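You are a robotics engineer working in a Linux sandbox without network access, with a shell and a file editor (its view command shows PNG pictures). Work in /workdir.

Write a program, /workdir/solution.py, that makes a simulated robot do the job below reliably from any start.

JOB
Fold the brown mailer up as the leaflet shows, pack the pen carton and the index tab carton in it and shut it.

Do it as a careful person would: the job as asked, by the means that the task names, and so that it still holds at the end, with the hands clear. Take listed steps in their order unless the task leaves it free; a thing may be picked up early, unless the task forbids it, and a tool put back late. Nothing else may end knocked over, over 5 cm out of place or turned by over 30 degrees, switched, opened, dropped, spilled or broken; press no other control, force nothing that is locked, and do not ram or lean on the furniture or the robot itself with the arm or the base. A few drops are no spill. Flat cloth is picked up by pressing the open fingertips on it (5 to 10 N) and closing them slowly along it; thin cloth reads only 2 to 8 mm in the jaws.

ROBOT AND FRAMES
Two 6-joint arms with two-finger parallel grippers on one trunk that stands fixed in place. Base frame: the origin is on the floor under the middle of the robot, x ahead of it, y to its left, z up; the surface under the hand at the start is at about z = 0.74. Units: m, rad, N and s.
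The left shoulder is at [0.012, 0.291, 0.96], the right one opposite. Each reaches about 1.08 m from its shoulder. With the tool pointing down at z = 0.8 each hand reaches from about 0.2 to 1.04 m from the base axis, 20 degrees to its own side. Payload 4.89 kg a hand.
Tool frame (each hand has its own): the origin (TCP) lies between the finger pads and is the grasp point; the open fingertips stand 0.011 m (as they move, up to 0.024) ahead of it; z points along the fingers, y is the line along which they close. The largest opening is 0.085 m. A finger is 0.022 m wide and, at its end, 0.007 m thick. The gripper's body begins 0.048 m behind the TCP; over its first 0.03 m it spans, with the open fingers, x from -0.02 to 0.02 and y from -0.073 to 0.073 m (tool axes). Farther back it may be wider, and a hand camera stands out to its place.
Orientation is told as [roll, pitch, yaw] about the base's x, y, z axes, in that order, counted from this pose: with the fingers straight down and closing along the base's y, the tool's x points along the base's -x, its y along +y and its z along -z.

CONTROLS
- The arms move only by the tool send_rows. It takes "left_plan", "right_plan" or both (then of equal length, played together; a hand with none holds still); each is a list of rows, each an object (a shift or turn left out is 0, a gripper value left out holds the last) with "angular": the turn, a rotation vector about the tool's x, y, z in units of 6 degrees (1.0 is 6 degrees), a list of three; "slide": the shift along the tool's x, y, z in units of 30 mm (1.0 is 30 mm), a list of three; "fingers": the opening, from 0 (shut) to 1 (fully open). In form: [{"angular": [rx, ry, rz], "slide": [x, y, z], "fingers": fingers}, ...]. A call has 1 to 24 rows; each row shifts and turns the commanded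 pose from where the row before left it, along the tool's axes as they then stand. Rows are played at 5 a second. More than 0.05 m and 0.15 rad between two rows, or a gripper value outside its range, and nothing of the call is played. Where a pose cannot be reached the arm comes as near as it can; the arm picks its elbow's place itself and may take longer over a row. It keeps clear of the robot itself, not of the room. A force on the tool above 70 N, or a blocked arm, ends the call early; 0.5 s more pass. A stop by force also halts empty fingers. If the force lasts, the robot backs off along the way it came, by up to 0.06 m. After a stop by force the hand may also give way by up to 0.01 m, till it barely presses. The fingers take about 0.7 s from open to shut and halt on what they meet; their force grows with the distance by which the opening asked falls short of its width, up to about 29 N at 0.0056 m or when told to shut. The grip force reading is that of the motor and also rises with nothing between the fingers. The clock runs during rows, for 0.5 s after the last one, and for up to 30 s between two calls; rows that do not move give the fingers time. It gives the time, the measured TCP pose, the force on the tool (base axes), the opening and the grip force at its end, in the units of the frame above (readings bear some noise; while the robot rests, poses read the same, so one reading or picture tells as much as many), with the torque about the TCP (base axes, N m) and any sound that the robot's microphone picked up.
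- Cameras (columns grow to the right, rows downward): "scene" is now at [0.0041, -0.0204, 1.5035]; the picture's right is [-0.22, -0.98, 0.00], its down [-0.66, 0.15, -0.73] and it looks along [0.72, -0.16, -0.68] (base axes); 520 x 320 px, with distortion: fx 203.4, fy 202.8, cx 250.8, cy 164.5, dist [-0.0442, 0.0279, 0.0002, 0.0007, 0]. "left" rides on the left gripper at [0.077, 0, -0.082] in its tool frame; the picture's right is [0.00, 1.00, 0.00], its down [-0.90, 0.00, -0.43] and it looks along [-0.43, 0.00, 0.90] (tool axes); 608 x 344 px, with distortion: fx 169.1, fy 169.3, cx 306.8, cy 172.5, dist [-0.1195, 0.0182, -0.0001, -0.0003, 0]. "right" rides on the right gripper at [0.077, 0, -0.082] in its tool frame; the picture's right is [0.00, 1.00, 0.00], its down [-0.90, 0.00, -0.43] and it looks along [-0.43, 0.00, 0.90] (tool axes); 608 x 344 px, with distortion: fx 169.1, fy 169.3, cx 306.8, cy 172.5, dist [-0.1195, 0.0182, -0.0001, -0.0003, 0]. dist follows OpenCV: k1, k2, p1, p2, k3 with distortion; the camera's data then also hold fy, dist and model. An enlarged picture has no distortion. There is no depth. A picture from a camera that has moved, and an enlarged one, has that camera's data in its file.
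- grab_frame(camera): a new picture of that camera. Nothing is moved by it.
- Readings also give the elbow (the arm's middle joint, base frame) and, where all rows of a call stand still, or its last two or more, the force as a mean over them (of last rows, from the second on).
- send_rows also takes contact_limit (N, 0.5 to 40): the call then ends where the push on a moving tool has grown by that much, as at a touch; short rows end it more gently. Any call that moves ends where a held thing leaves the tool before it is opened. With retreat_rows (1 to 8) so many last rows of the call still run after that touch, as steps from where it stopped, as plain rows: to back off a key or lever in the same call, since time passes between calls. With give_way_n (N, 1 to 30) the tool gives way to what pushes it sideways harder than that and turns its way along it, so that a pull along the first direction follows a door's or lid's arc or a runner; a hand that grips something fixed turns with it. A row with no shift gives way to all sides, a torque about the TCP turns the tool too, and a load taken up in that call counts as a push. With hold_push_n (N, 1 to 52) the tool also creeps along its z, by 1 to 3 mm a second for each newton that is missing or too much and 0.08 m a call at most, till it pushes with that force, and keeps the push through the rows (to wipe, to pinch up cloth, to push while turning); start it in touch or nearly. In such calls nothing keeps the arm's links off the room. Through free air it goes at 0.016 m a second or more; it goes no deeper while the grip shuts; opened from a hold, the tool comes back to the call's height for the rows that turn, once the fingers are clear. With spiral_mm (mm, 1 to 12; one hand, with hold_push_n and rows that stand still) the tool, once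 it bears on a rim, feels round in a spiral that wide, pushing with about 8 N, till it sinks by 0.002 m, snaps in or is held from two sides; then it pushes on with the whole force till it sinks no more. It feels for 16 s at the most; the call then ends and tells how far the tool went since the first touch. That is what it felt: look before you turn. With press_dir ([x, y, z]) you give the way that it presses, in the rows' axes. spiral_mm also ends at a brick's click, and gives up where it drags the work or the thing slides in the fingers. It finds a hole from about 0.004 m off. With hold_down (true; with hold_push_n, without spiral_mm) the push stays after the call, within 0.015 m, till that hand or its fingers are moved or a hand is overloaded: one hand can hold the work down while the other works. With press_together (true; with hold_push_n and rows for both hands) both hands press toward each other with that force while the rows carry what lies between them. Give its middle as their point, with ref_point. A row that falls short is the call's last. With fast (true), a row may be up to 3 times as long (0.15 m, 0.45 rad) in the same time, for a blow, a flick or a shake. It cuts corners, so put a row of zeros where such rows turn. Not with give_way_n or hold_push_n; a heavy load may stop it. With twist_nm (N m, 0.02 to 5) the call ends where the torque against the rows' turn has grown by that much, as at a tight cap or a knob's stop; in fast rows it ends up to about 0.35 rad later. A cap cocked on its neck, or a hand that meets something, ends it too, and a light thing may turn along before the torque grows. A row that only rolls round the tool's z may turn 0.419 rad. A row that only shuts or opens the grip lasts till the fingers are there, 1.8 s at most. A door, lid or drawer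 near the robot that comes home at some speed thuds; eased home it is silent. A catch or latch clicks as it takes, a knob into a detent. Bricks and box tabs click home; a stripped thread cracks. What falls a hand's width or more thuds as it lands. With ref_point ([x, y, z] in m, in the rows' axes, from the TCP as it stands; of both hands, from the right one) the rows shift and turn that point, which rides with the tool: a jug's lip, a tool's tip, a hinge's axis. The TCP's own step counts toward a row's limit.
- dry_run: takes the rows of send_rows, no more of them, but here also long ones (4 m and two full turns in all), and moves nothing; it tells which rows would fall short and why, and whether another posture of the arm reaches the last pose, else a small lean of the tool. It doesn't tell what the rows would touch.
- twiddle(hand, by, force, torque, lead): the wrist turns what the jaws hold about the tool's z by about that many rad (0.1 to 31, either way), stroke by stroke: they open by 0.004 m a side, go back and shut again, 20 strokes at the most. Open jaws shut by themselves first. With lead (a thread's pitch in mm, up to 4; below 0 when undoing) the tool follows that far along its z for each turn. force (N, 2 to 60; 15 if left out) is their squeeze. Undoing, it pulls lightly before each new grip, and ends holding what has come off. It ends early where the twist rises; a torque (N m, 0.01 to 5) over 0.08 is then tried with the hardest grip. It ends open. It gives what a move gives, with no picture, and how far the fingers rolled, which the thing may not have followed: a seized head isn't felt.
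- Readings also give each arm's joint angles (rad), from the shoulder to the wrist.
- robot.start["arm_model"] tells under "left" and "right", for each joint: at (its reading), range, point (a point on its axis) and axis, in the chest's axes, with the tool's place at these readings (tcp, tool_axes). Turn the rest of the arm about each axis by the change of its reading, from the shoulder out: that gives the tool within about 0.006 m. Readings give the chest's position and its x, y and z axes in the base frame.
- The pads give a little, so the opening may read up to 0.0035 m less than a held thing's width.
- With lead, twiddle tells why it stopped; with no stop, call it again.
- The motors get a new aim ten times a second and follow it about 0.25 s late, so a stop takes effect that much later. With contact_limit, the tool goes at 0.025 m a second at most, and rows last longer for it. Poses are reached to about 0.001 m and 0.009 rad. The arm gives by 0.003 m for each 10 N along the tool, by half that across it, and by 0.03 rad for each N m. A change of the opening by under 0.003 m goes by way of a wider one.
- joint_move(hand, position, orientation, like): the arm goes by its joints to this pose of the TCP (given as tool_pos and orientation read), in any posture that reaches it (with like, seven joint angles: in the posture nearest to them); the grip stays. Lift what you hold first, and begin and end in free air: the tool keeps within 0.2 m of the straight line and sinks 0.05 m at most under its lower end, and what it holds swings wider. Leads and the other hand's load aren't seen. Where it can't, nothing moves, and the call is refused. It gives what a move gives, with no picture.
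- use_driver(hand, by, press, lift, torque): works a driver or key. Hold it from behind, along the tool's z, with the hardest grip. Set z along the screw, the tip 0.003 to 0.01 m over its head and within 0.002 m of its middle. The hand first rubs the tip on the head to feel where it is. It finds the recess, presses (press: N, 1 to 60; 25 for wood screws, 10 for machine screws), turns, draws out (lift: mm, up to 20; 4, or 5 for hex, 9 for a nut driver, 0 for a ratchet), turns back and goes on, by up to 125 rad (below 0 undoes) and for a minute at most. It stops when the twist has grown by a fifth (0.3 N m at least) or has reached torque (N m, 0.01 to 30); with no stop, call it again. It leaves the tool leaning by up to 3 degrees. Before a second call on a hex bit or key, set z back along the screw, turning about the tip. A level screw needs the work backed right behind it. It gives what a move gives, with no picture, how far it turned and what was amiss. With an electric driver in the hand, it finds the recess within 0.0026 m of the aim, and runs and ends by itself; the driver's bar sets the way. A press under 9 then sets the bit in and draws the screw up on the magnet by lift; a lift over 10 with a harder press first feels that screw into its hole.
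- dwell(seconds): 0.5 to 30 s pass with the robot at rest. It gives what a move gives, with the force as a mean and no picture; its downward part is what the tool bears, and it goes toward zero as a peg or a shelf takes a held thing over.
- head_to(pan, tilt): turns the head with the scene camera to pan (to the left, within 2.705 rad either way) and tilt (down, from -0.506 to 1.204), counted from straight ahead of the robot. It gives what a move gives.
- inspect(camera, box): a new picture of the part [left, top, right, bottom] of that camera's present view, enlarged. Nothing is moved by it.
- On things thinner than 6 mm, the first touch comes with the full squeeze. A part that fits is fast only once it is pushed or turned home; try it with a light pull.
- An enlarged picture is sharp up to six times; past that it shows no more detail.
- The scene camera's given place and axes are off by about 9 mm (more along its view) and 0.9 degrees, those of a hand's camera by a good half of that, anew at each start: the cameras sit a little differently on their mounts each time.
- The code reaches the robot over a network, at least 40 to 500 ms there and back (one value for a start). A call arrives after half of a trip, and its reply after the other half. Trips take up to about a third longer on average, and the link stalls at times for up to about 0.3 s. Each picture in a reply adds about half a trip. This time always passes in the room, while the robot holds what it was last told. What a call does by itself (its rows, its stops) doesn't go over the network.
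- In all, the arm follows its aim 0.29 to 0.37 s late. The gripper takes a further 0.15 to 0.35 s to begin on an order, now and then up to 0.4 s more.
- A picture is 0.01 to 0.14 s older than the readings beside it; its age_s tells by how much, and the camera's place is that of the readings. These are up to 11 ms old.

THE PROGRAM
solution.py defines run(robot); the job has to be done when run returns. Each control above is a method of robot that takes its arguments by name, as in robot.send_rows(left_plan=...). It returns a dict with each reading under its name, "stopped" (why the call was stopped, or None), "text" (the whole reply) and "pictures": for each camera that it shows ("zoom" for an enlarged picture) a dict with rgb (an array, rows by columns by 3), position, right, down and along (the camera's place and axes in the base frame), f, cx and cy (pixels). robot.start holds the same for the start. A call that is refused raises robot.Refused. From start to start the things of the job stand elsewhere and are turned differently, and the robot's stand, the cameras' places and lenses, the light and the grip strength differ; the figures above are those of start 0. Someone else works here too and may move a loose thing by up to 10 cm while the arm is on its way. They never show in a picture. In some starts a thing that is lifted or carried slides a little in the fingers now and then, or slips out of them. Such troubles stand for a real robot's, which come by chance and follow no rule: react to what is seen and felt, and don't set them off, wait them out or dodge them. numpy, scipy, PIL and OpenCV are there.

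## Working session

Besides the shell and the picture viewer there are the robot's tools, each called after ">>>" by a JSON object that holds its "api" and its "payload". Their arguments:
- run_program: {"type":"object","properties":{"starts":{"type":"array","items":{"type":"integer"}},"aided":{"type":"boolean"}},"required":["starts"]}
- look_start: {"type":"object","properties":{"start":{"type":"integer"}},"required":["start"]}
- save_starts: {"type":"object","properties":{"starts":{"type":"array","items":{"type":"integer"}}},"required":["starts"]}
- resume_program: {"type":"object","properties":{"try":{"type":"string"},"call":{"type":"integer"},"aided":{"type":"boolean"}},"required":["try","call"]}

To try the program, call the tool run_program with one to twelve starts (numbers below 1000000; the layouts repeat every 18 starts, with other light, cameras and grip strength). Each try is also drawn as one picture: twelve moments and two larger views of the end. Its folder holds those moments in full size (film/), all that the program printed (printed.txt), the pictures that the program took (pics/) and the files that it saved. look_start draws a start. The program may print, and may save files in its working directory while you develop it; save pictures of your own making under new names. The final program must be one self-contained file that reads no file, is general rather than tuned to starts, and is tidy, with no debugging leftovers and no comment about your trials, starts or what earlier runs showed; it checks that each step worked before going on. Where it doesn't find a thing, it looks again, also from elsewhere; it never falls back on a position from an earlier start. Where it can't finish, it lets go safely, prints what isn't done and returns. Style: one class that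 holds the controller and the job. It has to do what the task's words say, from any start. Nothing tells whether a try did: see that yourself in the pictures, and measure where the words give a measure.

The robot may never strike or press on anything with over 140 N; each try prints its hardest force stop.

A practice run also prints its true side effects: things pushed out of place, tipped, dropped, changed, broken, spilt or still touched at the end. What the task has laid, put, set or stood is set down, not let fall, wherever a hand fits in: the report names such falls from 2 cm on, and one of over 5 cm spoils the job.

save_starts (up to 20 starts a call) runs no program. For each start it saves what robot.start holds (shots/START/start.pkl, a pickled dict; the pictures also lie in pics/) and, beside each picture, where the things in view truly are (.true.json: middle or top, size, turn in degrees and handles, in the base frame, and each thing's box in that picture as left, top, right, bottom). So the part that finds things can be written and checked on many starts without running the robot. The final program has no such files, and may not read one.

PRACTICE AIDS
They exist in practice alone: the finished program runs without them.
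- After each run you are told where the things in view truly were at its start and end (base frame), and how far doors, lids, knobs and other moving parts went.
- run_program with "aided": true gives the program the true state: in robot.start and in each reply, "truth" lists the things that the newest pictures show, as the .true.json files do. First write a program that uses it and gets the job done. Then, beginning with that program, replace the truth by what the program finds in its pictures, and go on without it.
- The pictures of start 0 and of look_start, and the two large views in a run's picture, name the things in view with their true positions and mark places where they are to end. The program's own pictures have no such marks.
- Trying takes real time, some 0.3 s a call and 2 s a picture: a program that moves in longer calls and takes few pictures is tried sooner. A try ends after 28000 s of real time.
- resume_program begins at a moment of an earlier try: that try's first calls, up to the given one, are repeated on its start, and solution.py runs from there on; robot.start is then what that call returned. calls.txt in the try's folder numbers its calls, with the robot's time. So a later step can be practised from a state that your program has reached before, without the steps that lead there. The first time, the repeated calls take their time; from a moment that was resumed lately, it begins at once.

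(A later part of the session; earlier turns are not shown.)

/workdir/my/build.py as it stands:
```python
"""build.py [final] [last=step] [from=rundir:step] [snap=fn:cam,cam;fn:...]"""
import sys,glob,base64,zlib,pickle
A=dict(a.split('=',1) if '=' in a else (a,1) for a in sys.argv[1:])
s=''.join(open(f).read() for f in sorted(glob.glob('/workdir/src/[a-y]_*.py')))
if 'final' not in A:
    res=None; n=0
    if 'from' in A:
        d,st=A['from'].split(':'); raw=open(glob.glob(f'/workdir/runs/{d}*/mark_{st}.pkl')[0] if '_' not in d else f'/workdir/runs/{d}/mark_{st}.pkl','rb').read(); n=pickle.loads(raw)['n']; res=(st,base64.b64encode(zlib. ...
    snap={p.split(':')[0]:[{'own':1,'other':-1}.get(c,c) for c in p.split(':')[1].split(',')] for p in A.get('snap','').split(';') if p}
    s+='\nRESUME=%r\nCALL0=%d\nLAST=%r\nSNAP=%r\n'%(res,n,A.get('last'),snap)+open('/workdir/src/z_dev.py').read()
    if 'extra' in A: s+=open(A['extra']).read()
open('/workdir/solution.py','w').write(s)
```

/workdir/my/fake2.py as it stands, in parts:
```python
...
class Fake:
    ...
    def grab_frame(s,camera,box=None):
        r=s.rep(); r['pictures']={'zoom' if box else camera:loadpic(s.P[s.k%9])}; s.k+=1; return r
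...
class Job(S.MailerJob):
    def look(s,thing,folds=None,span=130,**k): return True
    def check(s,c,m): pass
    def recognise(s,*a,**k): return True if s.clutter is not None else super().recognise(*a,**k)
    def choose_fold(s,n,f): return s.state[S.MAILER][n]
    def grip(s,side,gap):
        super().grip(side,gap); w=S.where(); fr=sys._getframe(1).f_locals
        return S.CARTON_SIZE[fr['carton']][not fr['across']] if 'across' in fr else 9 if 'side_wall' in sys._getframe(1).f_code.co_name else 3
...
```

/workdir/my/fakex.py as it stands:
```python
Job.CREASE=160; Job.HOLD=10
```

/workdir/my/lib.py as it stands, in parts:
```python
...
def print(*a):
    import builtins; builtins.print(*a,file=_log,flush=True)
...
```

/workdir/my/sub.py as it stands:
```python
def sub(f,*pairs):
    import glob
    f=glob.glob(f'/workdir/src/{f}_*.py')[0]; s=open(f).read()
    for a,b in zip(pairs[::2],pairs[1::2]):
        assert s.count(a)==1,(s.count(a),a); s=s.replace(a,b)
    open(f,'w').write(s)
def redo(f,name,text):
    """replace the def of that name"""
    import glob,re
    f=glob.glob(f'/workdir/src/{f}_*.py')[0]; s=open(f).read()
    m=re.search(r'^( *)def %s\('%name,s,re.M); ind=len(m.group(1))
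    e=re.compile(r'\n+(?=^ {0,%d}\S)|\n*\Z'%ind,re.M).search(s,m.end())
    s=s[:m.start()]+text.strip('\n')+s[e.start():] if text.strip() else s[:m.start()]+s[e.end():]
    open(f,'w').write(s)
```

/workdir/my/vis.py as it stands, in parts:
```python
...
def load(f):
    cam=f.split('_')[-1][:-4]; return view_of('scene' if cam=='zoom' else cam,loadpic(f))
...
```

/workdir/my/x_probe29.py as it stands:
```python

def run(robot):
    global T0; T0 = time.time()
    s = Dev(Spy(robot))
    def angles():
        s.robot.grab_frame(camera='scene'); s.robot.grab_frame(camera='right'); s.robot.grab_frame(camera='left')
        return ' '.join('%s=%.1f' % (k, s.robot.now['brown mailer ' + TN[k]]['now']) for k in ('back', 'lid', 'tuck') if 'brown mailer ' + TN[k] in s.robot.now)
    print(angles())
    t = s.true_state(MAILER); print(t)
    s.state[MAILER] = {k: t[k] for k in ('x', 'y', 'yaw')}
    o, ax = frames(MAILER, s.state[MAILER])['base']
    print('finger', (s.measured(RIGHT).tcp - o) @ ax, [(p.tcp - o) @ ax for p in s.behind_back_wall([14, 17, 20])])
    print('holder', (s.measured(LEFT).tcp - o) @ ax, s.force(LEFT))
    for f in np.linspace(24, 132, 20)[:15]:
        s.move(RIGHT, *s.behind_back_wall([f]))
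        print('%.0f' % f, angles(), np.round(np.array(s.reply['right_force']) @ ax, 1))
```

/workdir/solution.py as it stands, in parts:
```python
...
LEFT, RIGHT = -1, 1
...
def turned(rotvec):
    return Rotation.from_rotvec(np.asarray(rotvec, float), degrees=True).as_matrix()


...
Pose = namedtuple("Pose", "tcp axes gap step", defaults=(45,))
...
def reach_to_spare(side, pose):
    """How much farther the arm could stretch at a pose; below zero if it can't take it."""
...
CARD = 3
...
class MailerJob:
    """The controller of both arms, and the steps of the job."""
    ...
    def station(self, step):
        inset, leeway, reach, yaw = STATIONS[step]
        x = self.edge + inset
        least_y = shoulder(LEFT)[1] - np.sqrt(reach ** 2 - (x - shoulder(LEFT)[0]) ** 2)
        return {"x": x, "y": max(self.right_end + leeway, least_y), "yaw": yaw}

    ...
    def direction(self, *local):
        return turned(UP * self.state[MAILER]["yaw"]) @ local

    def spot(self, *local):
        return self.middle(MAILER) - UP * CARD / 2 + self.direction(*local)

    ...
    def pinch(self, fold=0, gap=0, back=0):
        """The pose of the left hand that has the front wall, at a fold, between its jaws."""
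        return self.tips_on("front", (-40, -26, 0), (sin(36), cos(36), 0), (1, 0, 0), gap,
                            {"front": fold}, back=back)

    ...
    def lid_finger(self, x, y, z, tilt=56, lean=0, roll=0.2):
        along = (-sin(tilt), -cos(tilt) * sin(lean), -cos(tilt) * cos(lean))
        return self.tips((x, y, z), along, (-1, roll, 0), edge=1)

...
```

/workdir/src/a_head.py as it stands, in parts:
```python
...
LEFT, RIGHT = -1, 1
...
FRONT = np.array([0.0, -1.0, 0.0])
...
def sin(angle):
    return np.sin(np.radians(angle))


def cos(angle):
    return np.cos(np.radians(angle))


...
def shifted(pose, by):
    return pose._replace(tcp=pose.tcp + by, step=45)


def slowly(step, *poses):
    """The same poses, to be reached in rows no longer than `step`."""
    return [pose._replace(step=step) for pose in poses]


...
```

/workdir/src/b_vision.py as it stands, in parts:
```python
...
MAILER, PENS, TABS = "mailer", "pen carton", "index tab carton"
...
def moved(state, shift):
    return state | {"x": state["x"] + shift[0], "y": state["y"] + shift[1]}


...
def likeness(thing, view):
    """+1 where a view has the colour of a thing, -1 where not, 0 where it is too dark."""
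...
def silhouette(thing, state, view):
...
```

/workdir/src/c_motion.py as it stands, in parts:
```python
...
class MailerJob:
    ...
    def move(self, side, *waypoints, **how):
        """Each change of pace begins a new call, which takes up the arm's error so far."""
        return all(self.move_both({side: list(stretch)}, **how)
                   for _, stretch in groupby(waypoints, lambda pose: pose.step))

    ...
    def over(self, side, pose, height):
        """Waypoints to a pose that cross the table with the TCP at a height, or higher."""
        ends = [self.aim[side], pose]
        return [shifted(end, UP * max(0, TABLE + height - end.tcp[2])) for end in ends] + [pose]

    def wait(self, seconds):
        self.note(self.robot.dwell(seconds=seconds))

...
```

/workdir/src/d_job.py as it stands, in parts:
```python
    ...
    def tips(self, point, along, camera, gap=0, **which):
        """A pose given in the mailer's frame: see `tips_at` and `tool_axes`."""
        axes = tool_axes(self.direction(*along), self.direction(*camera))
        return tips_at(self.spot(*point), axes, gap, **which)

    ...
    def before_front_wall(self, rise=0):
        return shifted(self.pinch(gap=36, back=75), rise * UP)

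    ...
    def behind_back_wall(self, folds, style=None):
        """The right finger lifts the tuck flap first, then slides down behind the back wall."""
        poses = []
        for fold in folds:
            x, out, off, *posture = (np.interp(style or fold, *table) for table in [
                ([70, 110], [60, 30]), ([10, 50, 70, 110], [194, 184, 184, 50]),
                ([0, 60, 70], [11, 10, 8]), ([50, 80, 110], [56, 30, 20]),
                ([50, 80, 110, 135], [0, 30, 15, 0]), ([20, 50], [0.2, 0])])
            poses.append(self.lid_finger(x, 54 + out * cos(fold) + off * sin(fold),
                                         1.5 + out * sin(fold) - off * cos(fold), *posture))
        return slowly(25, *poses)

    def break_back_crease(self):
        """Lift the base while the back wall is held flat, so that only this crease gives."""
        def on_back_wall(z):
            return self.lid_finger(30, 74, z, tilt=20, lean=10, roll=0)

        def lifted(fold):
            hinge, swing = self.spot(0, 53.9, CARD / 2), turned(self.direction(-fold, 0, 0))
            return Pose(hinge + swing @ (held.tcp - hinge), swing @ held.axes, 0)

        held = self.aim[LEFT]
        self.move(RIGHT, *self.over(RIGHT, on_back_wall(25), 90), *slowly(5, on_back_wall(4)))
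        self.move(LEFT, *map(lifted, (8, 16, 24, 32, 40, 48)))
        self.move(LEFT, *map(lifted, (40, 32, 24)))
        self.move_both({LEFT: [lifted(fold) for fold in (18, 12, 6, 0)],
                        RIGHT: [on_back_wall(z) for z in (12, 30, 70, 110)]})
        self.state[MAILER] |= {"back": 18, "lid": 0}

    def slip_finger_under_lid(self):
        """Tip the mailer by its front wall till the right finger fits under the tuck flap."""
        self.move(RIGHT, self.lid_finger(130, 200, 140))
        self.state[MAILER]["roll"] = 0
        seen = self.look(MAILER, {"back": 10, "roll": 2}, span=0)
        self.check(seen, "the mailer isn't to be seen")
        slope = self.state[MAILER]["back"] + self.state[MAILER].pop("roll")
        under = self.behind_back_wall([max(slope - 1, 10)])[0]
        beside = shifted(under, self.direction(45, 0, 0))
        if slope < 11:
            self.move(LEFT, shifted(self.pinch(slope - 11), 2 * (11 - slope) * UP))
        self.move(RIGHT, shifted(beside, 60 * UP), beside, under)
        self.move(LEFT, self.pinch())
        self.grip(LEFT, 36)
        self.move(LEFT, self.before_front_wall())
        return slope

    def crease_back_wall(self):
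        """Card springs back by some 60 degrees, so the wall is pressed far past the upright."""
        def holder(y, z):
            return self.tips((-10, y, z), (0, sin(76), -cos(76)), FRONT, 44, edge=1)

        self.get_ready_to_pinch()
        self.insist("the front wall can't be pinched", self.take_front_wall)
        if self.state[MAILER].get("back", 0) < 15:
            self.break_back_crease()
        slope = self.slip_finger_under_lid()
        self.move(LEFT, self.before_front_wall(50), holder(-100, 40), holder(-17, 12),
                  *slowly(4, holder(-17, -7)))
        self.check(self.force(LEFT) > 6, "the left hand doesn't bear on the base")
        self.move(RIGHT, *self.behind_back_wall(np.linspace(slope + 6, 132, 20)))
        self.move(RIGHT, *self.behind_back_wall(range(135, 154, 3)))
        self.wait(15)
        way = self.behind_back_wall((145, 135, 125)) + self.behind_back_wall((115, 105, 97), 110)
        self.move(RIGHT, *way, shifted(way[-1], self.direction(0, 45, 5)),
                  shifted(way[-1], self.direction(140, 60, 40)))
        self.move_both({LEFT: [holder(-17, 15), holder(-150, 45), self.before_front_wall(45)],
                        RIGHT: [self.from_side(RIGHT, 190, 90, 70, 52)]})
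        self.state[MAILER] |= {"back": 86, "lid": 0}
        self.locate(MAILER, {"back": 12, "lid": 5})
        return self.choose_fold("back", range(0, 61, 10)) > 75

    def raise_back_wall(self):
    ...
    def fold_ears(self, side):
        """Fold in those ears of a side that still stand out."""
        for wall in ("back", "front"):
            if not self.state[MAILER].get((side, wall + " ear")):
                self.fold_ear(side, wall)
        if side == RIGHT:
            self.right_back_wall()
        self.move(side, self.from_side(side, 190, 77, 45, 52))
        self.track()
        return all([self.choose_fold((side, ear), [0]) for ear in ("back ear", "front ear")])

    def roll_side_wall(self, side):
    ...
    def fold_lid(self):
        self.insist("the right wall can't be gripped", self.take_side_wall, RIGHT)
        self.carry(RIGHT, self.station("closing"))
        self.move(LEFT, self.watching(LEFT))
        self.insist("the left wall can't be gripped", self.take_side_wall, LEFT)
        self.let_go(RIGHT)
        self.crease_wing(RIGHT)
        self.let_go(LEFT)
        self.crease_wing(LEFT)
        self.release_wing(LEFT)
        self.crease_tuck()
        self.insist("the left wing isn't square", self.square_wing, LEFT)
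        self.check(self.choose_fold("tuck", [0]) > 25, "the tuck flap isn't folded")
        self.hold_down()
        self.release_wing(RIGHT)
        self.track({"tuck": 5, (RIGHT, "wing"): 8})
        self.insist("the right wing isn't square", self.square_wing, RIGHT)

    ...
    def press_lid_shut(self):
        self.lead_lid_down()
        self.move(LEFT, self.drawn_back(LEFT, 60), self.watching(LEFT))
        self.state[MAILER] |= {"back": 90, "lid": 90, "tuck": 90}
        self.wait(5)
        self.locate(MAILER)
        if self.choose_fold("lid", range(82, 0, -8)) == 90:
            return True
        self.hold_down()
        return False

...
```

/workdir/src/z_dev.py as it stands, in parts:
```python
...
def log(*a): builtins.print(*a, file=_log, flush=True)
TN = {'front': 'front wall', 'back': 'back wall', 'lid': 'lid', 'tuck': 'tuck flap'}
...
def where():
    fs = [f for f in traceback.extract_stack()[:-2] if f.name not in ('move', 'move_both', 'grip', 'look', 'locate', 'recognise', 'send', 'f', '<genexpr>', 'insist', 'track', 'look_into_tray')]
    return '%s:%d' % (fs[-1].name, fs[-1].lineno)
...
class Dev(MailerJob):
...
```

```bash
cd /workdir && python - <<'E'
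s=open('my/x_probe29.py').read()
s=s[:s.index("    for f in np")]+'''    F = np.linspace(22, 132, 20)
    for fs in (F[:9], F[9:10], F[10:11], F[11:13], F[13:15]):
        s.move(RIGHT, *s.behind_back_wall(fs))
        print('%.0f' % fs[-1], angles(), np.round(np.array(s.reply['right_force']) @ ax, 1))
'''
open('my/x_probe29.py','w').write(s.replace("; print(t)",""))
E
python my/build.py extra=my/x_probe29.py
```

```text
(no output)
```

>>> {"api": "resume_program", "payload": {"try": "050_start29", "call": 84, "aided": true}}

```text
start 29: the program ran to its end; ended at 127 s after 24 calls; force stops 0; side effects: order box is still touched; order box lid is still touched; picture: runs/052_start29/film.png
truly, at the start (base frame, m): brown mailer middle [0.783, -0.419, 0.741], turned -51.0 degrees; pen carton middle [0.778, -0.088, 0.749], turned 3.0 degrees; brown mailer inside top [0.786, -0.416, 0.743], turned -51.0 degrees; index tab carton middle [0.933, -0.111, 0.749], turned 23.0 degrees; figure six block middle [0.68, 0.082, 0.765], turned -93.0 degrees; figure two block middle [0.67, 0.172, 0.765], turned -84.0 degrees; figure three block middle [0.79, 0.057, 0.765], turned -85.0 degrees; brown mailer left front ear middle [0.647, -0.382, 0.741], turned to -0.0 degrees (shut 90.0, open 0.0); word block middle [0.67, 0.282, 0.765], turned -92.0 degrees; brown mailer left inner wall middle [0.663, -0.27, 0.741], turned to 0.0 degrees (shut 90.0, open 0.0); brown mailer left wall top middle [0.684, -0.296, 0.741], turned to 0.0 degrees (shut 90.0, open 0.0); brown mailer left outer wall middle [0.705, -0.322, 0.741], turned to -0.0 degrees (shut 90.0, open 0.0); brown mailer front wall middle [0.718, -0.472, 0.741], turned to 0.0 degrees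 (shut 90.0, open 0.0); grooved post middle [0.9, 0.049, 0.798], turned -180.0 degrees; grooved post middle [0.9, 0.101, 0.798], turned -180.0 degrees; sign foot middle [0.8, 0.28, 0.771], turned -90.0 degrees
truly, at the end (base frame, m): brown mailer middle [0.622, -0.368, 0.741], turned -106.0 degrees; pen carton middle [0.778, -0.088, 0.749], turned 3.0 degrees; brown mailer inside top [0.626, -0.369, 0.743], turned -106.0 degrees; index tab carton middle [0.933, -0.111, 0.749], turned 23.0 degrees; brown mailer front wall middle [0.541, -0.346, 0.741], turned to -0.2 degrees (shut 90.0, open 0.0); brown mailer right lid wing middle [0.614, -0.475, 0.85], turned to 0.1 degrees (shut 90.0, open 0.0); brown mailer lid middle [0.642, -0.374, 0.85], turned to 4.2 degrees (shut 90.0, open 0.0); brown mailer back wall middle [0.666, -0.381, 0.771], turned to 104.9 degrees (shut 90.0, open 0.0); brown mailer right back ear middle [0.636, -0.49, 0.77], turned to 0.1 degrees (shut 90.0, open 0.0); brown mailer left front ear middle [0.572, -0.236, 0.741], turned to 0.1 degrees (shut 90.0, open 0.0); brown mailer left outer wall middle [0.655, -0.249, 0.742], turned to 0.3 degrees (shut 90.0, open 0.0); brown mailer tuck flap middle [0.617, -0.367, 0.925], turned to 0.9 degrees (shut 90.0, open 0.0); brown mailer right outer wall middle [0.588, -0.488, 0.742], turned to 0.1 degrees (shut 90.0, open 0.0); brown mailer left back ear middle [0.697, -0.271, 0.77], turned to 0.3 degrees (shut 90.0, open 0.0); brown mailer right front ear middle [0.511, -0.455, 0.741], turned to 0.0 degrees (shut 90.0, open 0.0); brown mailer left lid wing middle [0.67, -0.274, 0.85], turned to 0.2 degrees (shut 90.0, open 0.0)
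truly, parts that move: brown mailer left front ear turns from 90 (shut) to 0 (open) degrees: -0 at the start, -0 to 0.1 on the way, 0.1 at the end; brown mailer left inner wall turns from 90 (shut) to 0 (open) degrees: 0 at the start, 0 to 0 on the way, 0 at the end; brown mailer left wall top turns from 90 (shut) to 0 (open) degrees: 0 at the start, 0 to 0 on the way, -0 at the end; brown mailer left outer wall turns from 90 (shut) to 0 (open) degrees: -0 at the start, -0 to 0.3 on the way, 0.3 at the end; brown mailer front wall turns from 90 (shut) to 0 (open) degrees: 0 at the start, -0.2 to 0 on the way, -0.2 at the end; brown mailer right lid wing turns from 90 (shut) to 0 (open) degrees: 0.1 at the start, 0.1 to 0.1 on the way, 0.1 at the end; brown mailer tuck flap turns from 90 (shut) to 0 (open) degrees: 0 at the start, 0 to 1.5 on the way, 0.9 at the end; brown mailer lid turns from 90 (shut) to 0 (open) degrees: 0.3 at the start, 0.3 to 9 on the way, 4.2 at the end
back=16.2 lid=0.3 tuck=0.0
finger [ 86.37967454 236.97806191  42.6       ] [array([ 85.53682919, 240.16733256,  40.97551914]), array([ 85.53682919, 237.27840442,  50.69150487]), array([ 85.53682919, 233.89491673,  60.20491343])]
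holder [-12.02589114 -34.32882087  16.8       ] 13.817018491700733
68 back=64.5 lid=9.0 tuck=1.5 [0.9 1.  0. ]
74 back=70.8 lid=8.4 tuck=1.5 [1.2 1.5 0.3]
80 back=77.9 lid=7.4 tuck=1.0 [0.5 1.6 1. ]
91 back=91.2 lid=6.4 tuck=0.9 [0.4 1.5 0.2]
103 back=104.9 lid=4.3 tuck=0.9 [-0.4  1.7  1.5]
```

```bash
cd /workdir && python - <<'E'
s=open('my/x_probe29.py').read()
s=s[:s.index("    F = np")]
open('my/x_probe29b.py','w').write(s)
E
python my/build.py extra=my/x_probe29b.py; ls runs/050_start29/film
```

```text
00_0s.png
01_27s.png
02_40s.png
03_58s.png
04_76s.png
05_92s.png
06_109s.png
07_123s.png
08_155s.png
09_184s.png
10_221s.png
11_258s.png
```

>>> {"api": "resume_program", "payload": {"try": "050_start29", "call": 85, "aided": true}}

```text
start 29: the program ran to its end; ended at 121 s after 4 calls; force stops 0; side effects: order box is still touched; order box lid is still touched; order box flap is still touched; picture: runs/053_start29/film.png
truly, at the start (base frame, m): brown mailer middle [0.783, -0.419, 0.741], turned -51.0 degrees; pen carton middle [0.778, -0.088, 0.749], turned 3.0 degrees; brown mailer inside top [0.786, -0.416, 0.743], turned -51.0 degrees; index tab carton middle [0.933, -0.111, 0.749], turned 23.0 degrees; figure six block middle [0.68, 0.082, 0.765], turned -93.0 degrees; figure two block middle [0.67, 0.172, 0.765], turned -84.0 degrees; figure three block middle [0.79, 0.057, 0.765], turned -85.0 degrees; brown mailer left front ear middle [0.647, -0.382, 0.741], turned to -0.0 degrees (shut 90.0, open 0.0); word block middle [0.67, 0.282, 0.765], turned -92.0 degrees; brown mailer left inner wall middle [0.663, -0.27, 0.741], turned to 0.0 degrees (shut 90.0, open 0.0); brown mailer left wall top middle [0.684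, -0.296, 0.741], turned to 0.0 degrees (shut 90.0, open 0.0); brown mailer left outer wall middle [0.705, -0.322, 0.741], turned to -0.0 degrees (shut 90.0, open 0.0); brown mailer front wall middle [0.718, -0.472, 0.741], turned to 0.0 degrees (shut 90.0, open 0.0); grooved post middle [0.9, 0.049, 0.798], turned -180.0 degrees; grooved post middle [0.9, 0.101, 0.798], turned -180.0 degrees; sign foot middle [0.8, 0.28, 0.771], turned -90.0 degrees
truly, at the end (base frame, m): brown mailer middle [0.624, -0.366, 0.741], turned -103.0 degrees; pen carton middle [0.778, -0.088, 0.749], turned 3.0 degrees; brown mailer inside top [0.628, -0.367, 0.743], turned -103.0 degrees; index tab carton middle [0.933, -0.111, 0.749], turned 23.0 degrees; brown mailer tuck flap middle [0.573, -0.354, 0.779], turned to -33.8 degrees (shut 90.0, open 0.0); brown mailer front wall middle [0.542, -0.347, 0.741], turned to -0.1 degrees (shut 90.0, open 0.0); brown mailer lid middle [0.647, -0.372, 0.785], turned to 124.9 degrees (shut 90.0, open 0.0); brown mailer right lid wing middle [0.622, -0.473, 0.785], turned to 0.1 degrees (shut 90.0, open 0.0); brown mailer back wall middle [0.686, -0.381, 0.77], turned to 70.8 degrees (shut 90.0, open 0.0); brown mailer right outer wall middle [0.595, -0.487, 0.742], turned to 0.1 degrees (shut 90.0, open 0.0); brown mailer left lid wing middle [0.671, -0.27, 0.785], turned to 0.2 degrees (shut 90.0, open 0.0); brown mailer left front ear middle [0.57, -0.236, 0.741], turned to 0.1 degrees (shut 90.0, open 0.0); brown mailer left outer wall middle [0.653, -0.246, 0.742], turned to 0.6 degrees (shut 90.0, open 0.0); brown mailer right wall top middle [0.587, -0.52, 0.742], turned to -0.0 degrees (shut 90.0, open 0.0); brown mailer right front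 ear middle [0.517, -0.458, 0.741], turned to 0.0 degrees (shut 90.0, open 0.0); brown mailer left back ear middle [0.712, -0.271, 0.769], turned to 0.3 degrees (shut 90.0, open 0.0)
truly, parts that move: brown mailer left front ear turns from 90 (shut) to 0 (open) degrees: -0 at the start, -0 to 0.1 on the way, 0.1 at the end; brown mailer left inner wall turns from 90 (shut) to 0 (open) degrees: 0 at the start, 0 to 0 on the way, 0 at the end; brown mailer left wall top turns from 90 (shut) to 0 (open) degrees: 0 at the start, 0 to 0 on the way, -0 at the end; brown mailer left outer wall turns from 90 (shut) to 0 (open) degrees: -0 at the start, -0 to 0.6 on the way, 0.6 at the end; brown mailer front wall turns from 90 (shut) to 0 (open) degrees: 0 at the start, -0.2 to 0 on the way, -0.1 at the end; brown mailer right lid wing turns from 90 (shut) to 0 (open) degrees: 0.1 at the start, 0.1 to 0.1 on the way, 0.1 at the end; brown mailer tuck flap turns from 90 (shut) to 0 (open) degrees: 0 at the start, -33.8 to 0 on the way, -33.8 at the end; brown mailer lid turns from 90 (shut) to 0 (open) degrees: 0.3 at the start, 0.3 to 124.9 on the way, 124.9 at the end
back=70.7 lid=124.9 tuck=-33.7
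finger [46.82550368 22.98134472 70.8       ] [array([ 85.53682919, 240.16733256,  40.97551914]), array([ 85.53682919, 237.27840442,  50.69150487]), array([ 85.53682919, 233.89491673,  60.20491343])]
holder [-11.90852475 -34.7458924   16.6       ] 11.93440404879942
```

```bash
cd /workdir && python - <<'E'
s=open('my/x_probe29.py').read()
s=s[:s.index("    F = np")]+'''    h = s.tips((-10, -17, 1), (0, sin(76), -cos(76)), FRONT, 44, edge=1); print((h.tcp - o) @ ax)
    s.state[MAILER] = moved(s.state[MAILER], ax @ [0, -2.5, 0])
    F = np.linspace(21.5, 132, 20)
    for fs in (F[:15], F[15:17], F[17:]):
        s.move(RIGHT, *s.behind_back_wall(fs))
        print('%.0f' % fs[-1], angles(), np.round(np.array(s.reply['right_force']) @ ax, 1), s.reply['time_s'], s.reply['text'][-200:])
'''
open('my/x_probe29c.py','w').write(s)
E
python my/build.py extra=my/x_probe29c.py
```

```text
(no output)
```

>>> {"api": "resume_program", "payload": {"try": "050_start29", "call": 84, "aided": true}}

```text
start 29: the program ran to its end; ended at 125 s after 16 calls; force stops 0; side effects: order box is still touched; order box back is still touched; picture: runs/054_start29/film.png
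truly, at the start (base frame, m): brown mailer middle [0.783, -0.419, 0.741], turned -51.0 degrees; pen carton middle [0.778, -0.088, 0.749], turned 3.0 degrees; brown mailer inside top [0.786, -0.416, 0.743], turned -51.0 degrees; index tab carton middle [0.933, -0.111, 0.749], turned 23.0 degrees; figure six block middle [0.68, 0.082, 0.765], turned -93.0 degrees; figure two block middle [0.67, 0.172, 0.765], turned -84.0 degrees; figure three block middle [0.79, 0.057, 0.765], turned -85.0 degrees; brown mailer left front ear middle [0.647, -0.382, 0.741], turned to -0.0 degrees (shut 90.0, open 0.0); word block middle [0.67, 0.282, 0.765], turned -92.0 degrees; brown mailer left inner wall middle [0.663, -0.27, 0.741], turned to 0.0 degrees (shut 90.0, open 0.0); brown mailer left wall top middle [0.684, -0.296, 0.741], turned to 0.0 degrees (shut 90.0, open 0.0); brown mailer left outer wall middle [0.705, -0.322, 0.741], turned to -0.0 degrees (shut 90.0, open 0.0); brown mailer front wall middle [0.718, -0.472, 0.741], turned to 0.0 degrees (shut 90.0, open 0.0); grooved post middle [0.9, 0.049, 0.798], turned -180.0 degrees; grooved post middle [0.9, 0.101, 0.798], turned -180.0 degrees; sign foot middle [0.8, 0.28, 0.771], turned -90.0 degrees
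truly, at the end (base frame, m): brown mailer middle [0.622, -0.368, 0.741], turned -105.0 degrees; pen carton middle [0.778, -0.088, 0.749], turned 3.0 degrees; brown mailer inside top [0.625, -0.369, 0.743], turned -105.0 degrees; index tab carton middle [0.933, -0.111, 0.749], turned 23.0 degrees; brown mailer front wall middle [0.54, -0.346, 0.741], turned to -0.2 degrees (shut 90.0, open 0.0); brown mailer lid middle [0.594, -0.36, 0.819], turned to 0.9 degrees (shut 90.0, open 0.0); brown mailer back wall middle [0.652, -0.376, 0.763], turned to 136.2 degrees (shut 90.0, open 0.0); brown mailer right back ear middle [0.625, -0.486, 0.763], turned to -3.1 degrees (shut 90.0, open 0.0); brown mailer right lid wing middle [0.566, -0.461, 0.82], turned to 0.1 degrees (shut 90.0, open 0.0); brown mailer right outer wall middle [0.589, -0.487, 0.742], turned to 0.2 degrees (shut 90.0, open 0.0); brown mailer left lid wing middle [0.621, -0.259, 0.82], turned to 0.2 degrees (shut 90.0, open 0.0); brown mailer left front ear middle [0.571, -0.236, 0.741], turned to 0.2 degrees (shut 90.0, open 0.0); brown mailer left outer wall middle [0.654, -0.248, 0.742], turned to 0.0 degrees (shut 90.0, open 0.0); brown mailer left back ear middle [0.684, -0.267, 0.763], turned to -3.1 degrees (shut 90.0, open 0.0); brown mailer right wall top middle [0.58, -0.52, 0.742], turned to -0.0 degrees (shut 90.0, open 0.0); brown mailer tuck flap middle [0.538, -0.345, 0.873], turned to -0.3 degrees (shut 90.0, open 0.0)
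truly, parts that move: brown mailer left front ear turns from 90 (shut) to 0 (open) degrees: -0 at the start, -0 to 0.2 on the way, 0.2 at the end; brown mailer left inner wall turns from 90 (shut) to 0 (open) degrees: 0 at the start, 0 to 0 on the way, 0 at the end; brown mailer left wall top turns from 90 (shut) to 0 (open) degrees: 0 at the start, 0 to 0 on the way, -0 at the end; brown mailer left outer wall turns from 90 (shut) to 0 (open) degrees: -0 at the start, -0 to 0.3 on the way, 0 at the end; brown mailer front wall turns from 90 (shut) to 0 (open) degrees: 0 at the start, -0.2 to 0 on the way, -0.2 at the end; brown mailer right lid wing turns from 90 (shut) to 0 (open) degrees: 0.1 at the start, 0.1 to 0.1 on the way, 0.1 at the end; brown mailer tuck flap turns from 90 (shut) to 0 (open) degrees: 0 at the start, -0.3 to 0 on the way, -0.3 at the end; brown mailer lid turns from 90 (shut) to 0 (open) degrees: 0.3 at the start, 0.3 to 3.4 on the way, 0.9 at the end
back=16.2 lid=0.3 tuck=0.0
finger [ 86.37967454 236.97806191  42.6       ] [array([ 85.53682919, 240.16733256,  40.97551914]), array([ 85.53682919, 237.27840442,  50.69150487]), array([ 85.53682919, 233.89491673,  60.20491343])]
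holder [-12.02589114 -34.32882087  16.8       ] 13.817018491700733
[-10.         -35.43432353  15.43294299]
103 back=107.8 lid=3.4 tuck=-0.3 [-0.6  1.1  0.9] 120.5 llow a turn about the tool's z of: [1.571, -4.363]
chest position: [-0.0002, 0.0005, 0.96]
chest axes: [[1.0, 0.0, 0.0003], [0.0, 1.0, -0.0002], [-0.0003, 0.0002, 1.0]]
head pan, tilt: [-0.223, 0.752]
115 back=121.3 lid=1.3 [-0.1  1.8  1.4] 122.3 llow a turn about the tool's z of: [1.571, -4.538]
chest position: [-0.0002, 0.0005, 0.96]
chest axes: [[1.0, 0.0, 0.0003], [0.0, 1.0, -0.0002], [-0.0003, 0.0002, 1.0]]
head pan, tilt: [-0.223, 0.752]
132 back=136.2 lid=0.9 tuck=-0.3 [0.1 4.3 2.2] 124.3 llow a turn about the tool's z of: [1.571, -4.363]
chest position: [-0.0002, 0.0005, 0.96]
chest axes: [[1.0, 0.0, 0.0002], [0.0, 1.0, -0.0002], [-0.0002, 0.0002, 1.0]]
head pan, tilt: [-0.223, 0.752]
```

```bash
cd /workdir && python my/build.py final && cat > /tmp/r.py <<'E'
import sys; sys.path.insert(0,'/workdir')
from solution import *
j=MailerJob.__new__(MailerJob)
for edge,re_ in [(590,-650),(590,-550),(640,-650),(640,-550),(690,-650),(690,-550)]:
    j.edge,j.right_end=edge,re_; j.state={MAILER:j.station(RIGHT)}
    held=j.pinch()
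    def lifted(fold):
        hinge, swing = j.spot(0, 53.9, CARD / 2), turned(j.direction(-fold, 0, 0))
        return Pose(hinge + swing @ (held.tcp - hinge), swing @ held.axes, 0)
    print(edge,re_,round(j.state[MAILER]['y']),'L',[round(reach_to_spare(LEFT,lifted(f))) for f in (0,24,48,64,72,80,88,96)],'front',[round(reach_to_spare(LEFT,j.pinch(f))) for f in (48,88,104)],
      'R',round(reach_to_spare(RIGHT,j.lid_finger(30,80,25,20,30,0))),
      [round(reach_to_spare(RIGHT,p)) for p in j.behind_back_wall([20,50,60,70,80,90])],
      [round(reach_to_spare(RIGHT,j.lid_finger(55,54+r*cos(f)+8,r*sin(f),30,l,0))) for f,r,l in [(60,184,30),(70,150,40),(80,117,35)]])
E
python /tmp/r.py; python - <<'E'
import json,glob
for s in (0,5,7,11,14):
    T={}
    for f in glob.glob(f'/workdir/shots/{s}/pics/*.true.json'):
        d=json.load(open(f)); d=d if isinstance(d,list) else d.get('things',d)
        for t in d: T[t['name']]=t
    print(s,[(n,t.get('centre'),t.get('size')) for n,t in T.items() if 'leaf' in n or 'sheet' in n or 'card' in n and 'carton' not in n])
E
```

```text
590 -650 -365 L [140, 205, 189, 138, 103, 65, 24, -19] front [208, 123, 67] R 181 [160, 206, 193, 173, 163, 213] [96, 102, 157]
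590 -550 -265 L [213, 284, 268, 212, 175, 133, 89, 44] front [288, 195, 134] R 194 [197, 246, 228, 202, 187, 232] [120, 125, 181]
640 -650 -329 L [140, 205, 185, 130, 93, 53, 10, -35] front [206, 113, 54] R 137 [128, 176, 161, 139, 126, 174] [59, 64, 119]
640 -550 -265 L [184, 252, 232, 174, 136, 94, 49, 3] front [253, 156, 94] R 144 [149, 198, 181, 155, 139, 184] [72, 77, 132]
690 -650 -285 L [140, 204, 180, 122, 84, 42, -3, -50] front [203, 103, 41] R 92 [94, 144, 128, 103, 87, 133] [20, 25, 80]
690 -550 -265 L [153, 218, 195, 135, 97, 54, 8, -39] front [217, 116, 52] R 94 [100, 150, 133, 108, 90, 135] [24, 28, 83]
0 []
5 []
7 []
11 []
14 []
```

```bash
cd /workdir && cat > /tmp/e51.py <<'E'
from sub import *
sub('d',
'''                ([70, 110], [60, 30]), ([10, 50, 70, 110], [194, 184, 184, 50]),
                ([0, 60, 70], [11, 10, 8]), ([50, 80, 110], [56, 30, 20]),
                ([50, 80, 110, 135], [0, 30, 15, 0]), ([20, 50], [0.2, 0])])
''','''                ([60, 100], [60, 30]), ([10, 50, 60, 100], [194, 184, 184, 50]),
                ([0, 50, 60], [11, 10, 8]), ([40, 70, 100], [56, 30, 20]),
                ([40, 70, 100, 135], [0, 40, 25, 0]), ([20, 40], [0.2, 0])])
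''')
redo('d','break_back_crease','''
    def break_back_crease(self):
        """Lift the base while the back wall is held flat, so that only this crease gives.

        It is bent so far that the lid's crease, after that, is much the stiffer of the two.
        """
        def on_back_wall(z):
            return self.lid_finger(30, 80, z, tilt=20, lean=28, roll=0)

        def lifted(*folds):
            hinge = self.spot(0, 53.9, CARD / 2)
            swings = [turned(self.direction(-fold, 0, 0)) for fold in folds]
            return [Pose(hinge + swing @ (held.tcp - hinge), swing @ held.axes, 0)
                    for swing in swings]

        held = self.aim[LEFT]
        self.move(RIGHT, *self.over(RIGHT, on_back_wall(25), 90), *slowly(5, on_back_wall(5)))
        self.move(LEFT, *lifted(*range(11, 84, 8)))
        self.wait(4)
        self.move(LEFT, *lifted(*range(74, 49, -8)))
        self.move(RIGHT, on_back_wall(40), self.lid_finger(150, 200, 140))
        self.move(LEFT, *lifted(*range(42, -1, -7)))
        self.state[MAILER] |= {"back": 40, "lid": 0}
''')
redo('d','slip_finger_under_lid','''
    def slip_finger_under_lid(self):
        """Put the right finger under the tuck flap, which stands up at the returned slope."""
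        self.move(RIGHT, self.lid_finger(150, 200, 140))
        self.state[MAILER]["roll"] = 0
        seen = self.look(MAILER, {"back": 10, "roll": 2}, span=0)
        slope = self.state[MAILER]["back"] + self.state[MAILER].pop("roll")
        self.check(seen and slope > 14, "the lid doesn't stand off the table")
        under = self.behind_back_wall([slope - 4])[0]
        self.move(RIGHT, shifted(under, self.direction(45, 0, 0)), under)
        self.grip(LEFT, 36)
        self.move(LEFT, self.before_front_wall())
        return slope
''')
sub('d','''.get("back", 0) < 15:''','''.get("back", 0) < 25:''',
'''np.linspace(slope + 6, 132, 20)''','''np.linspace(slope + 2, 132, 20)''',
'''        return self.choose_fold("back", range(0, 61, 10)) > 75
''','''        self.confirm(*[{"back": back, "lid": lid}
                       for back, lid in product(range(0, 61, 15), (0, 40, 80))])
        self.check(self.state[MAILER]["lid"] < 25, "the lid has folded instead of the back wall")
        return self.state[MAILER]["back"] > 75
''',
'''        return all([self.choose_fold((side, ear), [0]) for ear in ("back ear", "front ear")])
''','''        return all([self.confirm({(side, ear): 0}) for ear in ("back ear", "front ear")])
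''',
'''self.check(self.choose_fold("tuck", [0]) > 25, "the tuck flap isn't folded")''',
'''self.check(self.confirm({"tuck": 0}) and self.state[MAILER]["tuck"] > 25,
                   "the tuck flap isn't folded")''',
'''        if self.choose_fold("lid", range(82, 0, -8)) == 90:
''','''        if self.confirm(*[{"lid": fold} for fold in range(82, 0, -8)]):
''')
redo('c','choose_fold','''
    def confirm(self, *rivals):
        """Whether the mailer's folds stand; they give way to rivals that suit the views better."""
        def gain(folds):
            total = 0
            for view in self.last_views:
                change = silhouette(MAILER, state | folds, view) - silhouette(MAILER, state, view)
                total += np.sum(likeness(MAILER, view) * change - 0.15 * abs(change))
            return total

        state = self.state[MAILER]
        best = max({}, *rivals, key=gain)
        state |= best
        return not best
''')
redo('z','choose_fold','''
    def confirm(s, *rivals):
        st = dict(s.state[MAILER]); r = super().confirm(*rivals); o = []
        for f in rivals:
            d = [(likeness(MAILER, v), silhouette(MAILER, st | f, v) - silhouette(MAILER, st, v)) for v in s.last_views]
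            o.append((sum((a * b).sum() for a, b in d), sum(abs(b).sum() for a, b in d)))
        a, b = max(o, key=lambda p: p[0] / max(p[1], 1))
        log('  FOLD', list(rivals[0])[0], '%.0f' % s.state[MAILER][list(rivals[0])[0]], 'rival %+.2f/%d' % (a / max(b, 1), b)); return r
''')
E
PYTHONPATH=my python /tmp/e51.py && awk 'length>100' src/[a-d]*.py; cat > my/x_sweep.py <<'E'

_move = Dev.move
def _split(s, side, *way, **how):
    if len(way) == 20 and where().startswith('crease_back_wall'):
        for i in range(0, 20, 2):
            _move(s, side, *way[i:i + 2]); s.robot.grab_frame(camera='left')
            log('SWEEP', *['%s=%.1f' % (k, s.robot.now['brown mailer ' + TN[k]]['now']) for k in ('back', 'lid', 'tuck', (1, 'wing')) if 'brown mailer ' + TN[k] in s.robot.now])
        return True
    return _move(s, side, *way, **how)
_split.__code__ = _split.__code__.replace(co_name='move')
Dev.move = _split
E
python my/build.py && timeout 500 python my/fake2.py 11 14 2>&1 | tail; python my/build.py last=raise_back_wall "snap=break_back_crease:zoom" extra=my/x_sweep.py
```

```text
start 11
   fold_ear:1211 right table -7.0
  edge 588.5 -695 t 863 push(122,-398,-97) dragm(32,-392,-97) dragi(279,-128,21)
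start 14
   fold_ear:1211 right table -7.0
  edge 688.0 -650 t 847 dragm(107,-364,-62) push(53,-344,-97) dragm(25,-316,-97) dragp(138,-43,-79) dragi(182,-131,-87)
```

>>> {"api": "run_program", "payload": {"starts": [29,32], "aided": true}}

```text
start 29: the program ran to its end; ended at 167 s after 120 calls; force stops 0; side effects: none; picture: runs/055_start29/film.png
truly, at the start (base frame, m): brown mailer middle [0.783, -0.419, 0.741], turned -51.0 degrees; pen carton middle [0.778, -0.088, 0.749], turned 3.0 degrees; brown mailer inside top [0.786, -0.416, 0.743], turned -51.0 degrees; index tab carton middle [0.933, -0.111, 0.749], turned 23.0 degrees; figure six block middle [0.68, 0.082, 0.765], turned -93.0 degrees; figure two block middle [0.67, 0.172, 0.765], turned -84.0 degrees; figure three block middle [0.79, 0.057, 0.765], turned -85.0 degrees; brown mailer left front ear middle [0.647, -0.382, 0.741], turned to -0.0 degrees (shut 90.0, open 0.0); word block middle [0.67, 0.282, 0.765], turned -92.0 degrees; brown mailer left inner wall middle [0.663, -0.27, 0.741], turned to 0.0 degrees (shut 90.0, open 0.0); brown mailer left wall top middle [0.684, -0.296, 0.741], turned to 0.0 degrees (shut 90.0, open 0.0); brown mailer left outer wall middle [0.705, -0.322, 0.741], turned to -0.0 degrees (shut 90.0, open 0.0); brown mailer front wall middle [0.718, -0.472, 0.741], turned to 0.0 degrees (shut 90.0, open 0.0); grooved post middle [0.9, 0.049, 0.798], turned -180.0 degrees; grooved post middle [0.9, 0.101, 0.798], turned -180.0 degrees; sign foot middle [0.8, 0.28, 0.771], turned -90.0 degrees
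truly, at the end (base frame, m): brown mailer middle [0.618, -0.366, 0.742], turned -107.0 degrees; pen carton middle [0.778, -0.088, 0.749], turned 3.0 degrees; brown mailer inside top [0.622, -0.367, 0.743], turned -107.0 degrees; index tab carton middle [0.933, -0.111, 0.749], turned 23.0 degrees; brown mailer left front ear middle [0.57, -0.233, 0.741], turned to 0.3 degrees (shut 90.0, open 0.0); brown mailer right back ear middle [0.644, -0.492, 0.77], turned to -11.6 degrees (shut 90.0, open 0.0); brown mailer right lid wing middle [0.647, -0.484, 0.855], turned to 0.1 degrees (shut 90.0, open 0.0); brown mailer right inner wall middle [0.563, -0.549, 0.742], turned to 0.0 degrees (shut 90.0, open 0.0); brown mailer front wall middle [0.537, -0.342, 0.741], turned to -0.5 degrees (shut 90.0, open 0.0); brown mailer right wall top middle [0.573, -0.517, 0.742], turned to -0.0 degrees (shut 90.0, open 0.0); brown mailer right outer wall middle [0.582, -0.485, 0.742], turned to 0.0 degrees (shut 90.0, open 0.0); brown mailer left outer wall middle [0.653, -0.247, 0.742], turned to 0.0 degrees (shut 90.0, open 0.0); brown mailer left wall top middle [0.663, -0.215, 0.742], turned to -0.0 degrees (shut 90.0, open 0.0); brown mailer left inner wall middle [0.672, -0.183, 0.742], turned to -0.0 degrees (shut 90.0, open 0.0); brown mailer lid middle [0.677, -0.384, 0.855], turned to 0.7 degrees (shut 90.0, open 0.0); brown mailer left back ear middle [0.708, -0.275, 0.77], turned to -11.6 degrees (shut 90.0, open 0.0)
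truly, parts that move: brown mailer left front ear turns from 90 (shut) to 0 (open) degrees: -0 at the start, -0 to 0.3 on the way, 0.3 at the end; brown mailer left inner wall turns from 90 (shut) to 0 (open) degrees: 0 at the start, 0 to 0 on the way, -0 at the end; brown mailer left wall top turns from 90 (shut) to 0 (open) degrees: 0 at the start, 0 to 0 on the way, -0 at the end; brown mailer left outer wall turns from 90 (shut) to 0 (open) degrees: -0 at the start, -0 to 0.3 on the way, 0 at the end; brown mailer front wall turns from 90 (shut) to 0 (open) degrees: 0 at the start, -0.8 to 2.5 on the way, -0.5 at the end; brown mailer back wall turns from 90 (shut) to 0 (open) degrees: -0 at the start, -0 to 145.5 on the way, 86 at the end; brown mailer left back ear turns from 90 (shut) to 0 (open) degrees: 0 at the start, -25.4 to 0.1 on the way, -11.6 at the end; brown mailer lid turns from 90 (shut) to 0 (open) degrees: -0 at the start, -0 to 6 on the way, 0.7 at the end

start 32: the program ran to its end; ended at 180 s after 128 calls; force stops 0; side effects: none; picture: runs/055_start32/film.png
truly, at the start (base frame, m): brown mailer middle [0.805, -0.462, 0.741], turned -63.0 degrees; pen carton middle [0.882, -0.02, 0.749], turned 100.0 degrees; brown mailer inside top [0.809, -0.46, 0.743], turned -63.0 degrees; index tab carton middle [0.963, -0.097, 0.749], turned -87.0 degrees; brown mailer front wall middle [0.731, -0.5, 0.741], turned to 0.0 degrees (shut 90.0, open 0.0); brown mailer left front ear middle [0.679, -0.399, 0.741], turned to -0.0 degrees (shut 90.0, open 0.0); brown mailer right front ear middle [0.784, -0.601, 0.741], turned to -0.0 degrees (shut 90.0, open 0.0); brown mailer left outer wall middle [0.748, -0.352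, 0.741], turned to -0.0 degrees (shut 90.0, open 0.0); brown mailer left wall top middle [0.733, -0.321, 0.741], turned to 0.0 degrees (shut 90.0, open 0.0); brown mailer left inner wall middle [0.718, -0.292, 0.741], turned to 0.0 degrees (shut 90.0, open 0.0); brown mailer right outer wall middle [0.862, -0.572, 0.741], turned to -0.0 degrees (shut 90.0, open 0.0); brown mailer back wall middle [0.881, -0.423, 0.741], turned to -0.0 degrees (shut 90.0, open 0.0); brown mailer left back ear middle [0.827, -0.323, 0.741], turned to 0.0 degrees (shut 90.0, open 0.0); brown mailer right wall top middle [0.878, -0.602, 0.741], turned to 0.0 degrees (shut 90.0, open 0.0); brown mailer right inner wall middle [0.893, -0.631, 0.741], turned to 0.0 degrees (shut 90.0, open 0.0); figure six block middle [0.78, 0.132, 0.765], turned -93.0 degrees
truly, at the end (base frame, m): brown mailer middle [0.717, -0.288, 0.741], turned -106.0 degrees; pen carton middle [0.882, -0.02, 0.749], turned 100.0 degrees; brown mailer inside top [0.721, -0.289, 0.743], turned -106.0 degrees; index tab carton middle [0.963, -0.097, 0.749], turned -87.0 degrees; brown mailer left front ear middle [0.669, -0.155, 0.742], turned to 0.2 degrees (shut 90.0, open 0.0); brown mailer right lid wing middle [0.744, -0.405, 0.855], turned to 0.3 degrees (shut 90.0, open 0.0); brown mailer right back ear middle [0.744, -0.414, 0.77], turned to -13.3 degrees (shut 90.0, open 0.0); brown mailer front wall middle [0.636, -0.264, 0.742], turned to 0.1 degrees (shut 90.0, open 0.0); brown mailer right inner wall middle [0.663, -0.471, 0.742], turned to 0.2 degrees (shut 90.0, open 0.0); brown mailer right wall top middle [0.673, -0.439, 0.742], turned to -0.2 degrees (shut 90.0, open 0.0); brown mailer right outer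 wall middle [0.682, -0.407, 0.742], turned to 0.0 degrees (shut 90.0, open 0.0); brown mailer left outer wall middle [0.752, -0.169, 0.742], turned to 0.1 degrees (shut 90.0, open 0.0); brown mailer left wall top middle [0.761, -0.136, 0.742], turned to -0.0 degrees (shut 90.0, open 0.0); brown mailer left inner wall middle [0.771, -0.104, 0.742], turned to -0.0 degrees (shut 90.0, open 0.0); brown mailer lid middle [0.773, -0.304, 0.855], turned to 0.7 degrees (shut 90.0, open 0.0); brown mailer back wall middle [0.77, -0.303, 0.772], turned to 87.2 degrees (shut 90.0, open 0.0)
truly, parts that move: brown mailer front wall turns from 90 (shut) to 0 (open) degrees: 0 at the start, -0.4 to 2.9 on the way, 0.1 at the end; brown mailer left front ear turns from 90 (shut) to 0 (open) degrees: -0 at the start, -0 to 0.2 on the way, 0.2 at the end; brown mailer right front ear turns from 90 (shut) to 0 (open) degrees: -0 at the start, -0 to -0 on the way, 0 at the end; brown mailer left outer wall turns from 90 (shut) to 0 (open) degrees: -0 at the start, -0 to 0.3 on the way, 0.1 at the end; brown mailer left wall top turns from 90 (shut) to 0 (open) degrees: 0 at the start, 0 to 0 on the way, -0 at the end; brown mailer left inner wall turns from 90 (shut) to 0 (open) degrees: 0 at the start, 0 to 0 on the way, -0 at the end; brown mailer right outer wall turns from 90 (shut) to 0 (open) degrees: -0 at the start, -0 to 0.5 on the way, 0 at the end; brown mailer back wall turns from 90 (shut) to 0 (open) degrees: -0 at the start, -0 to 147 on the way, 87.2 at the end
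```

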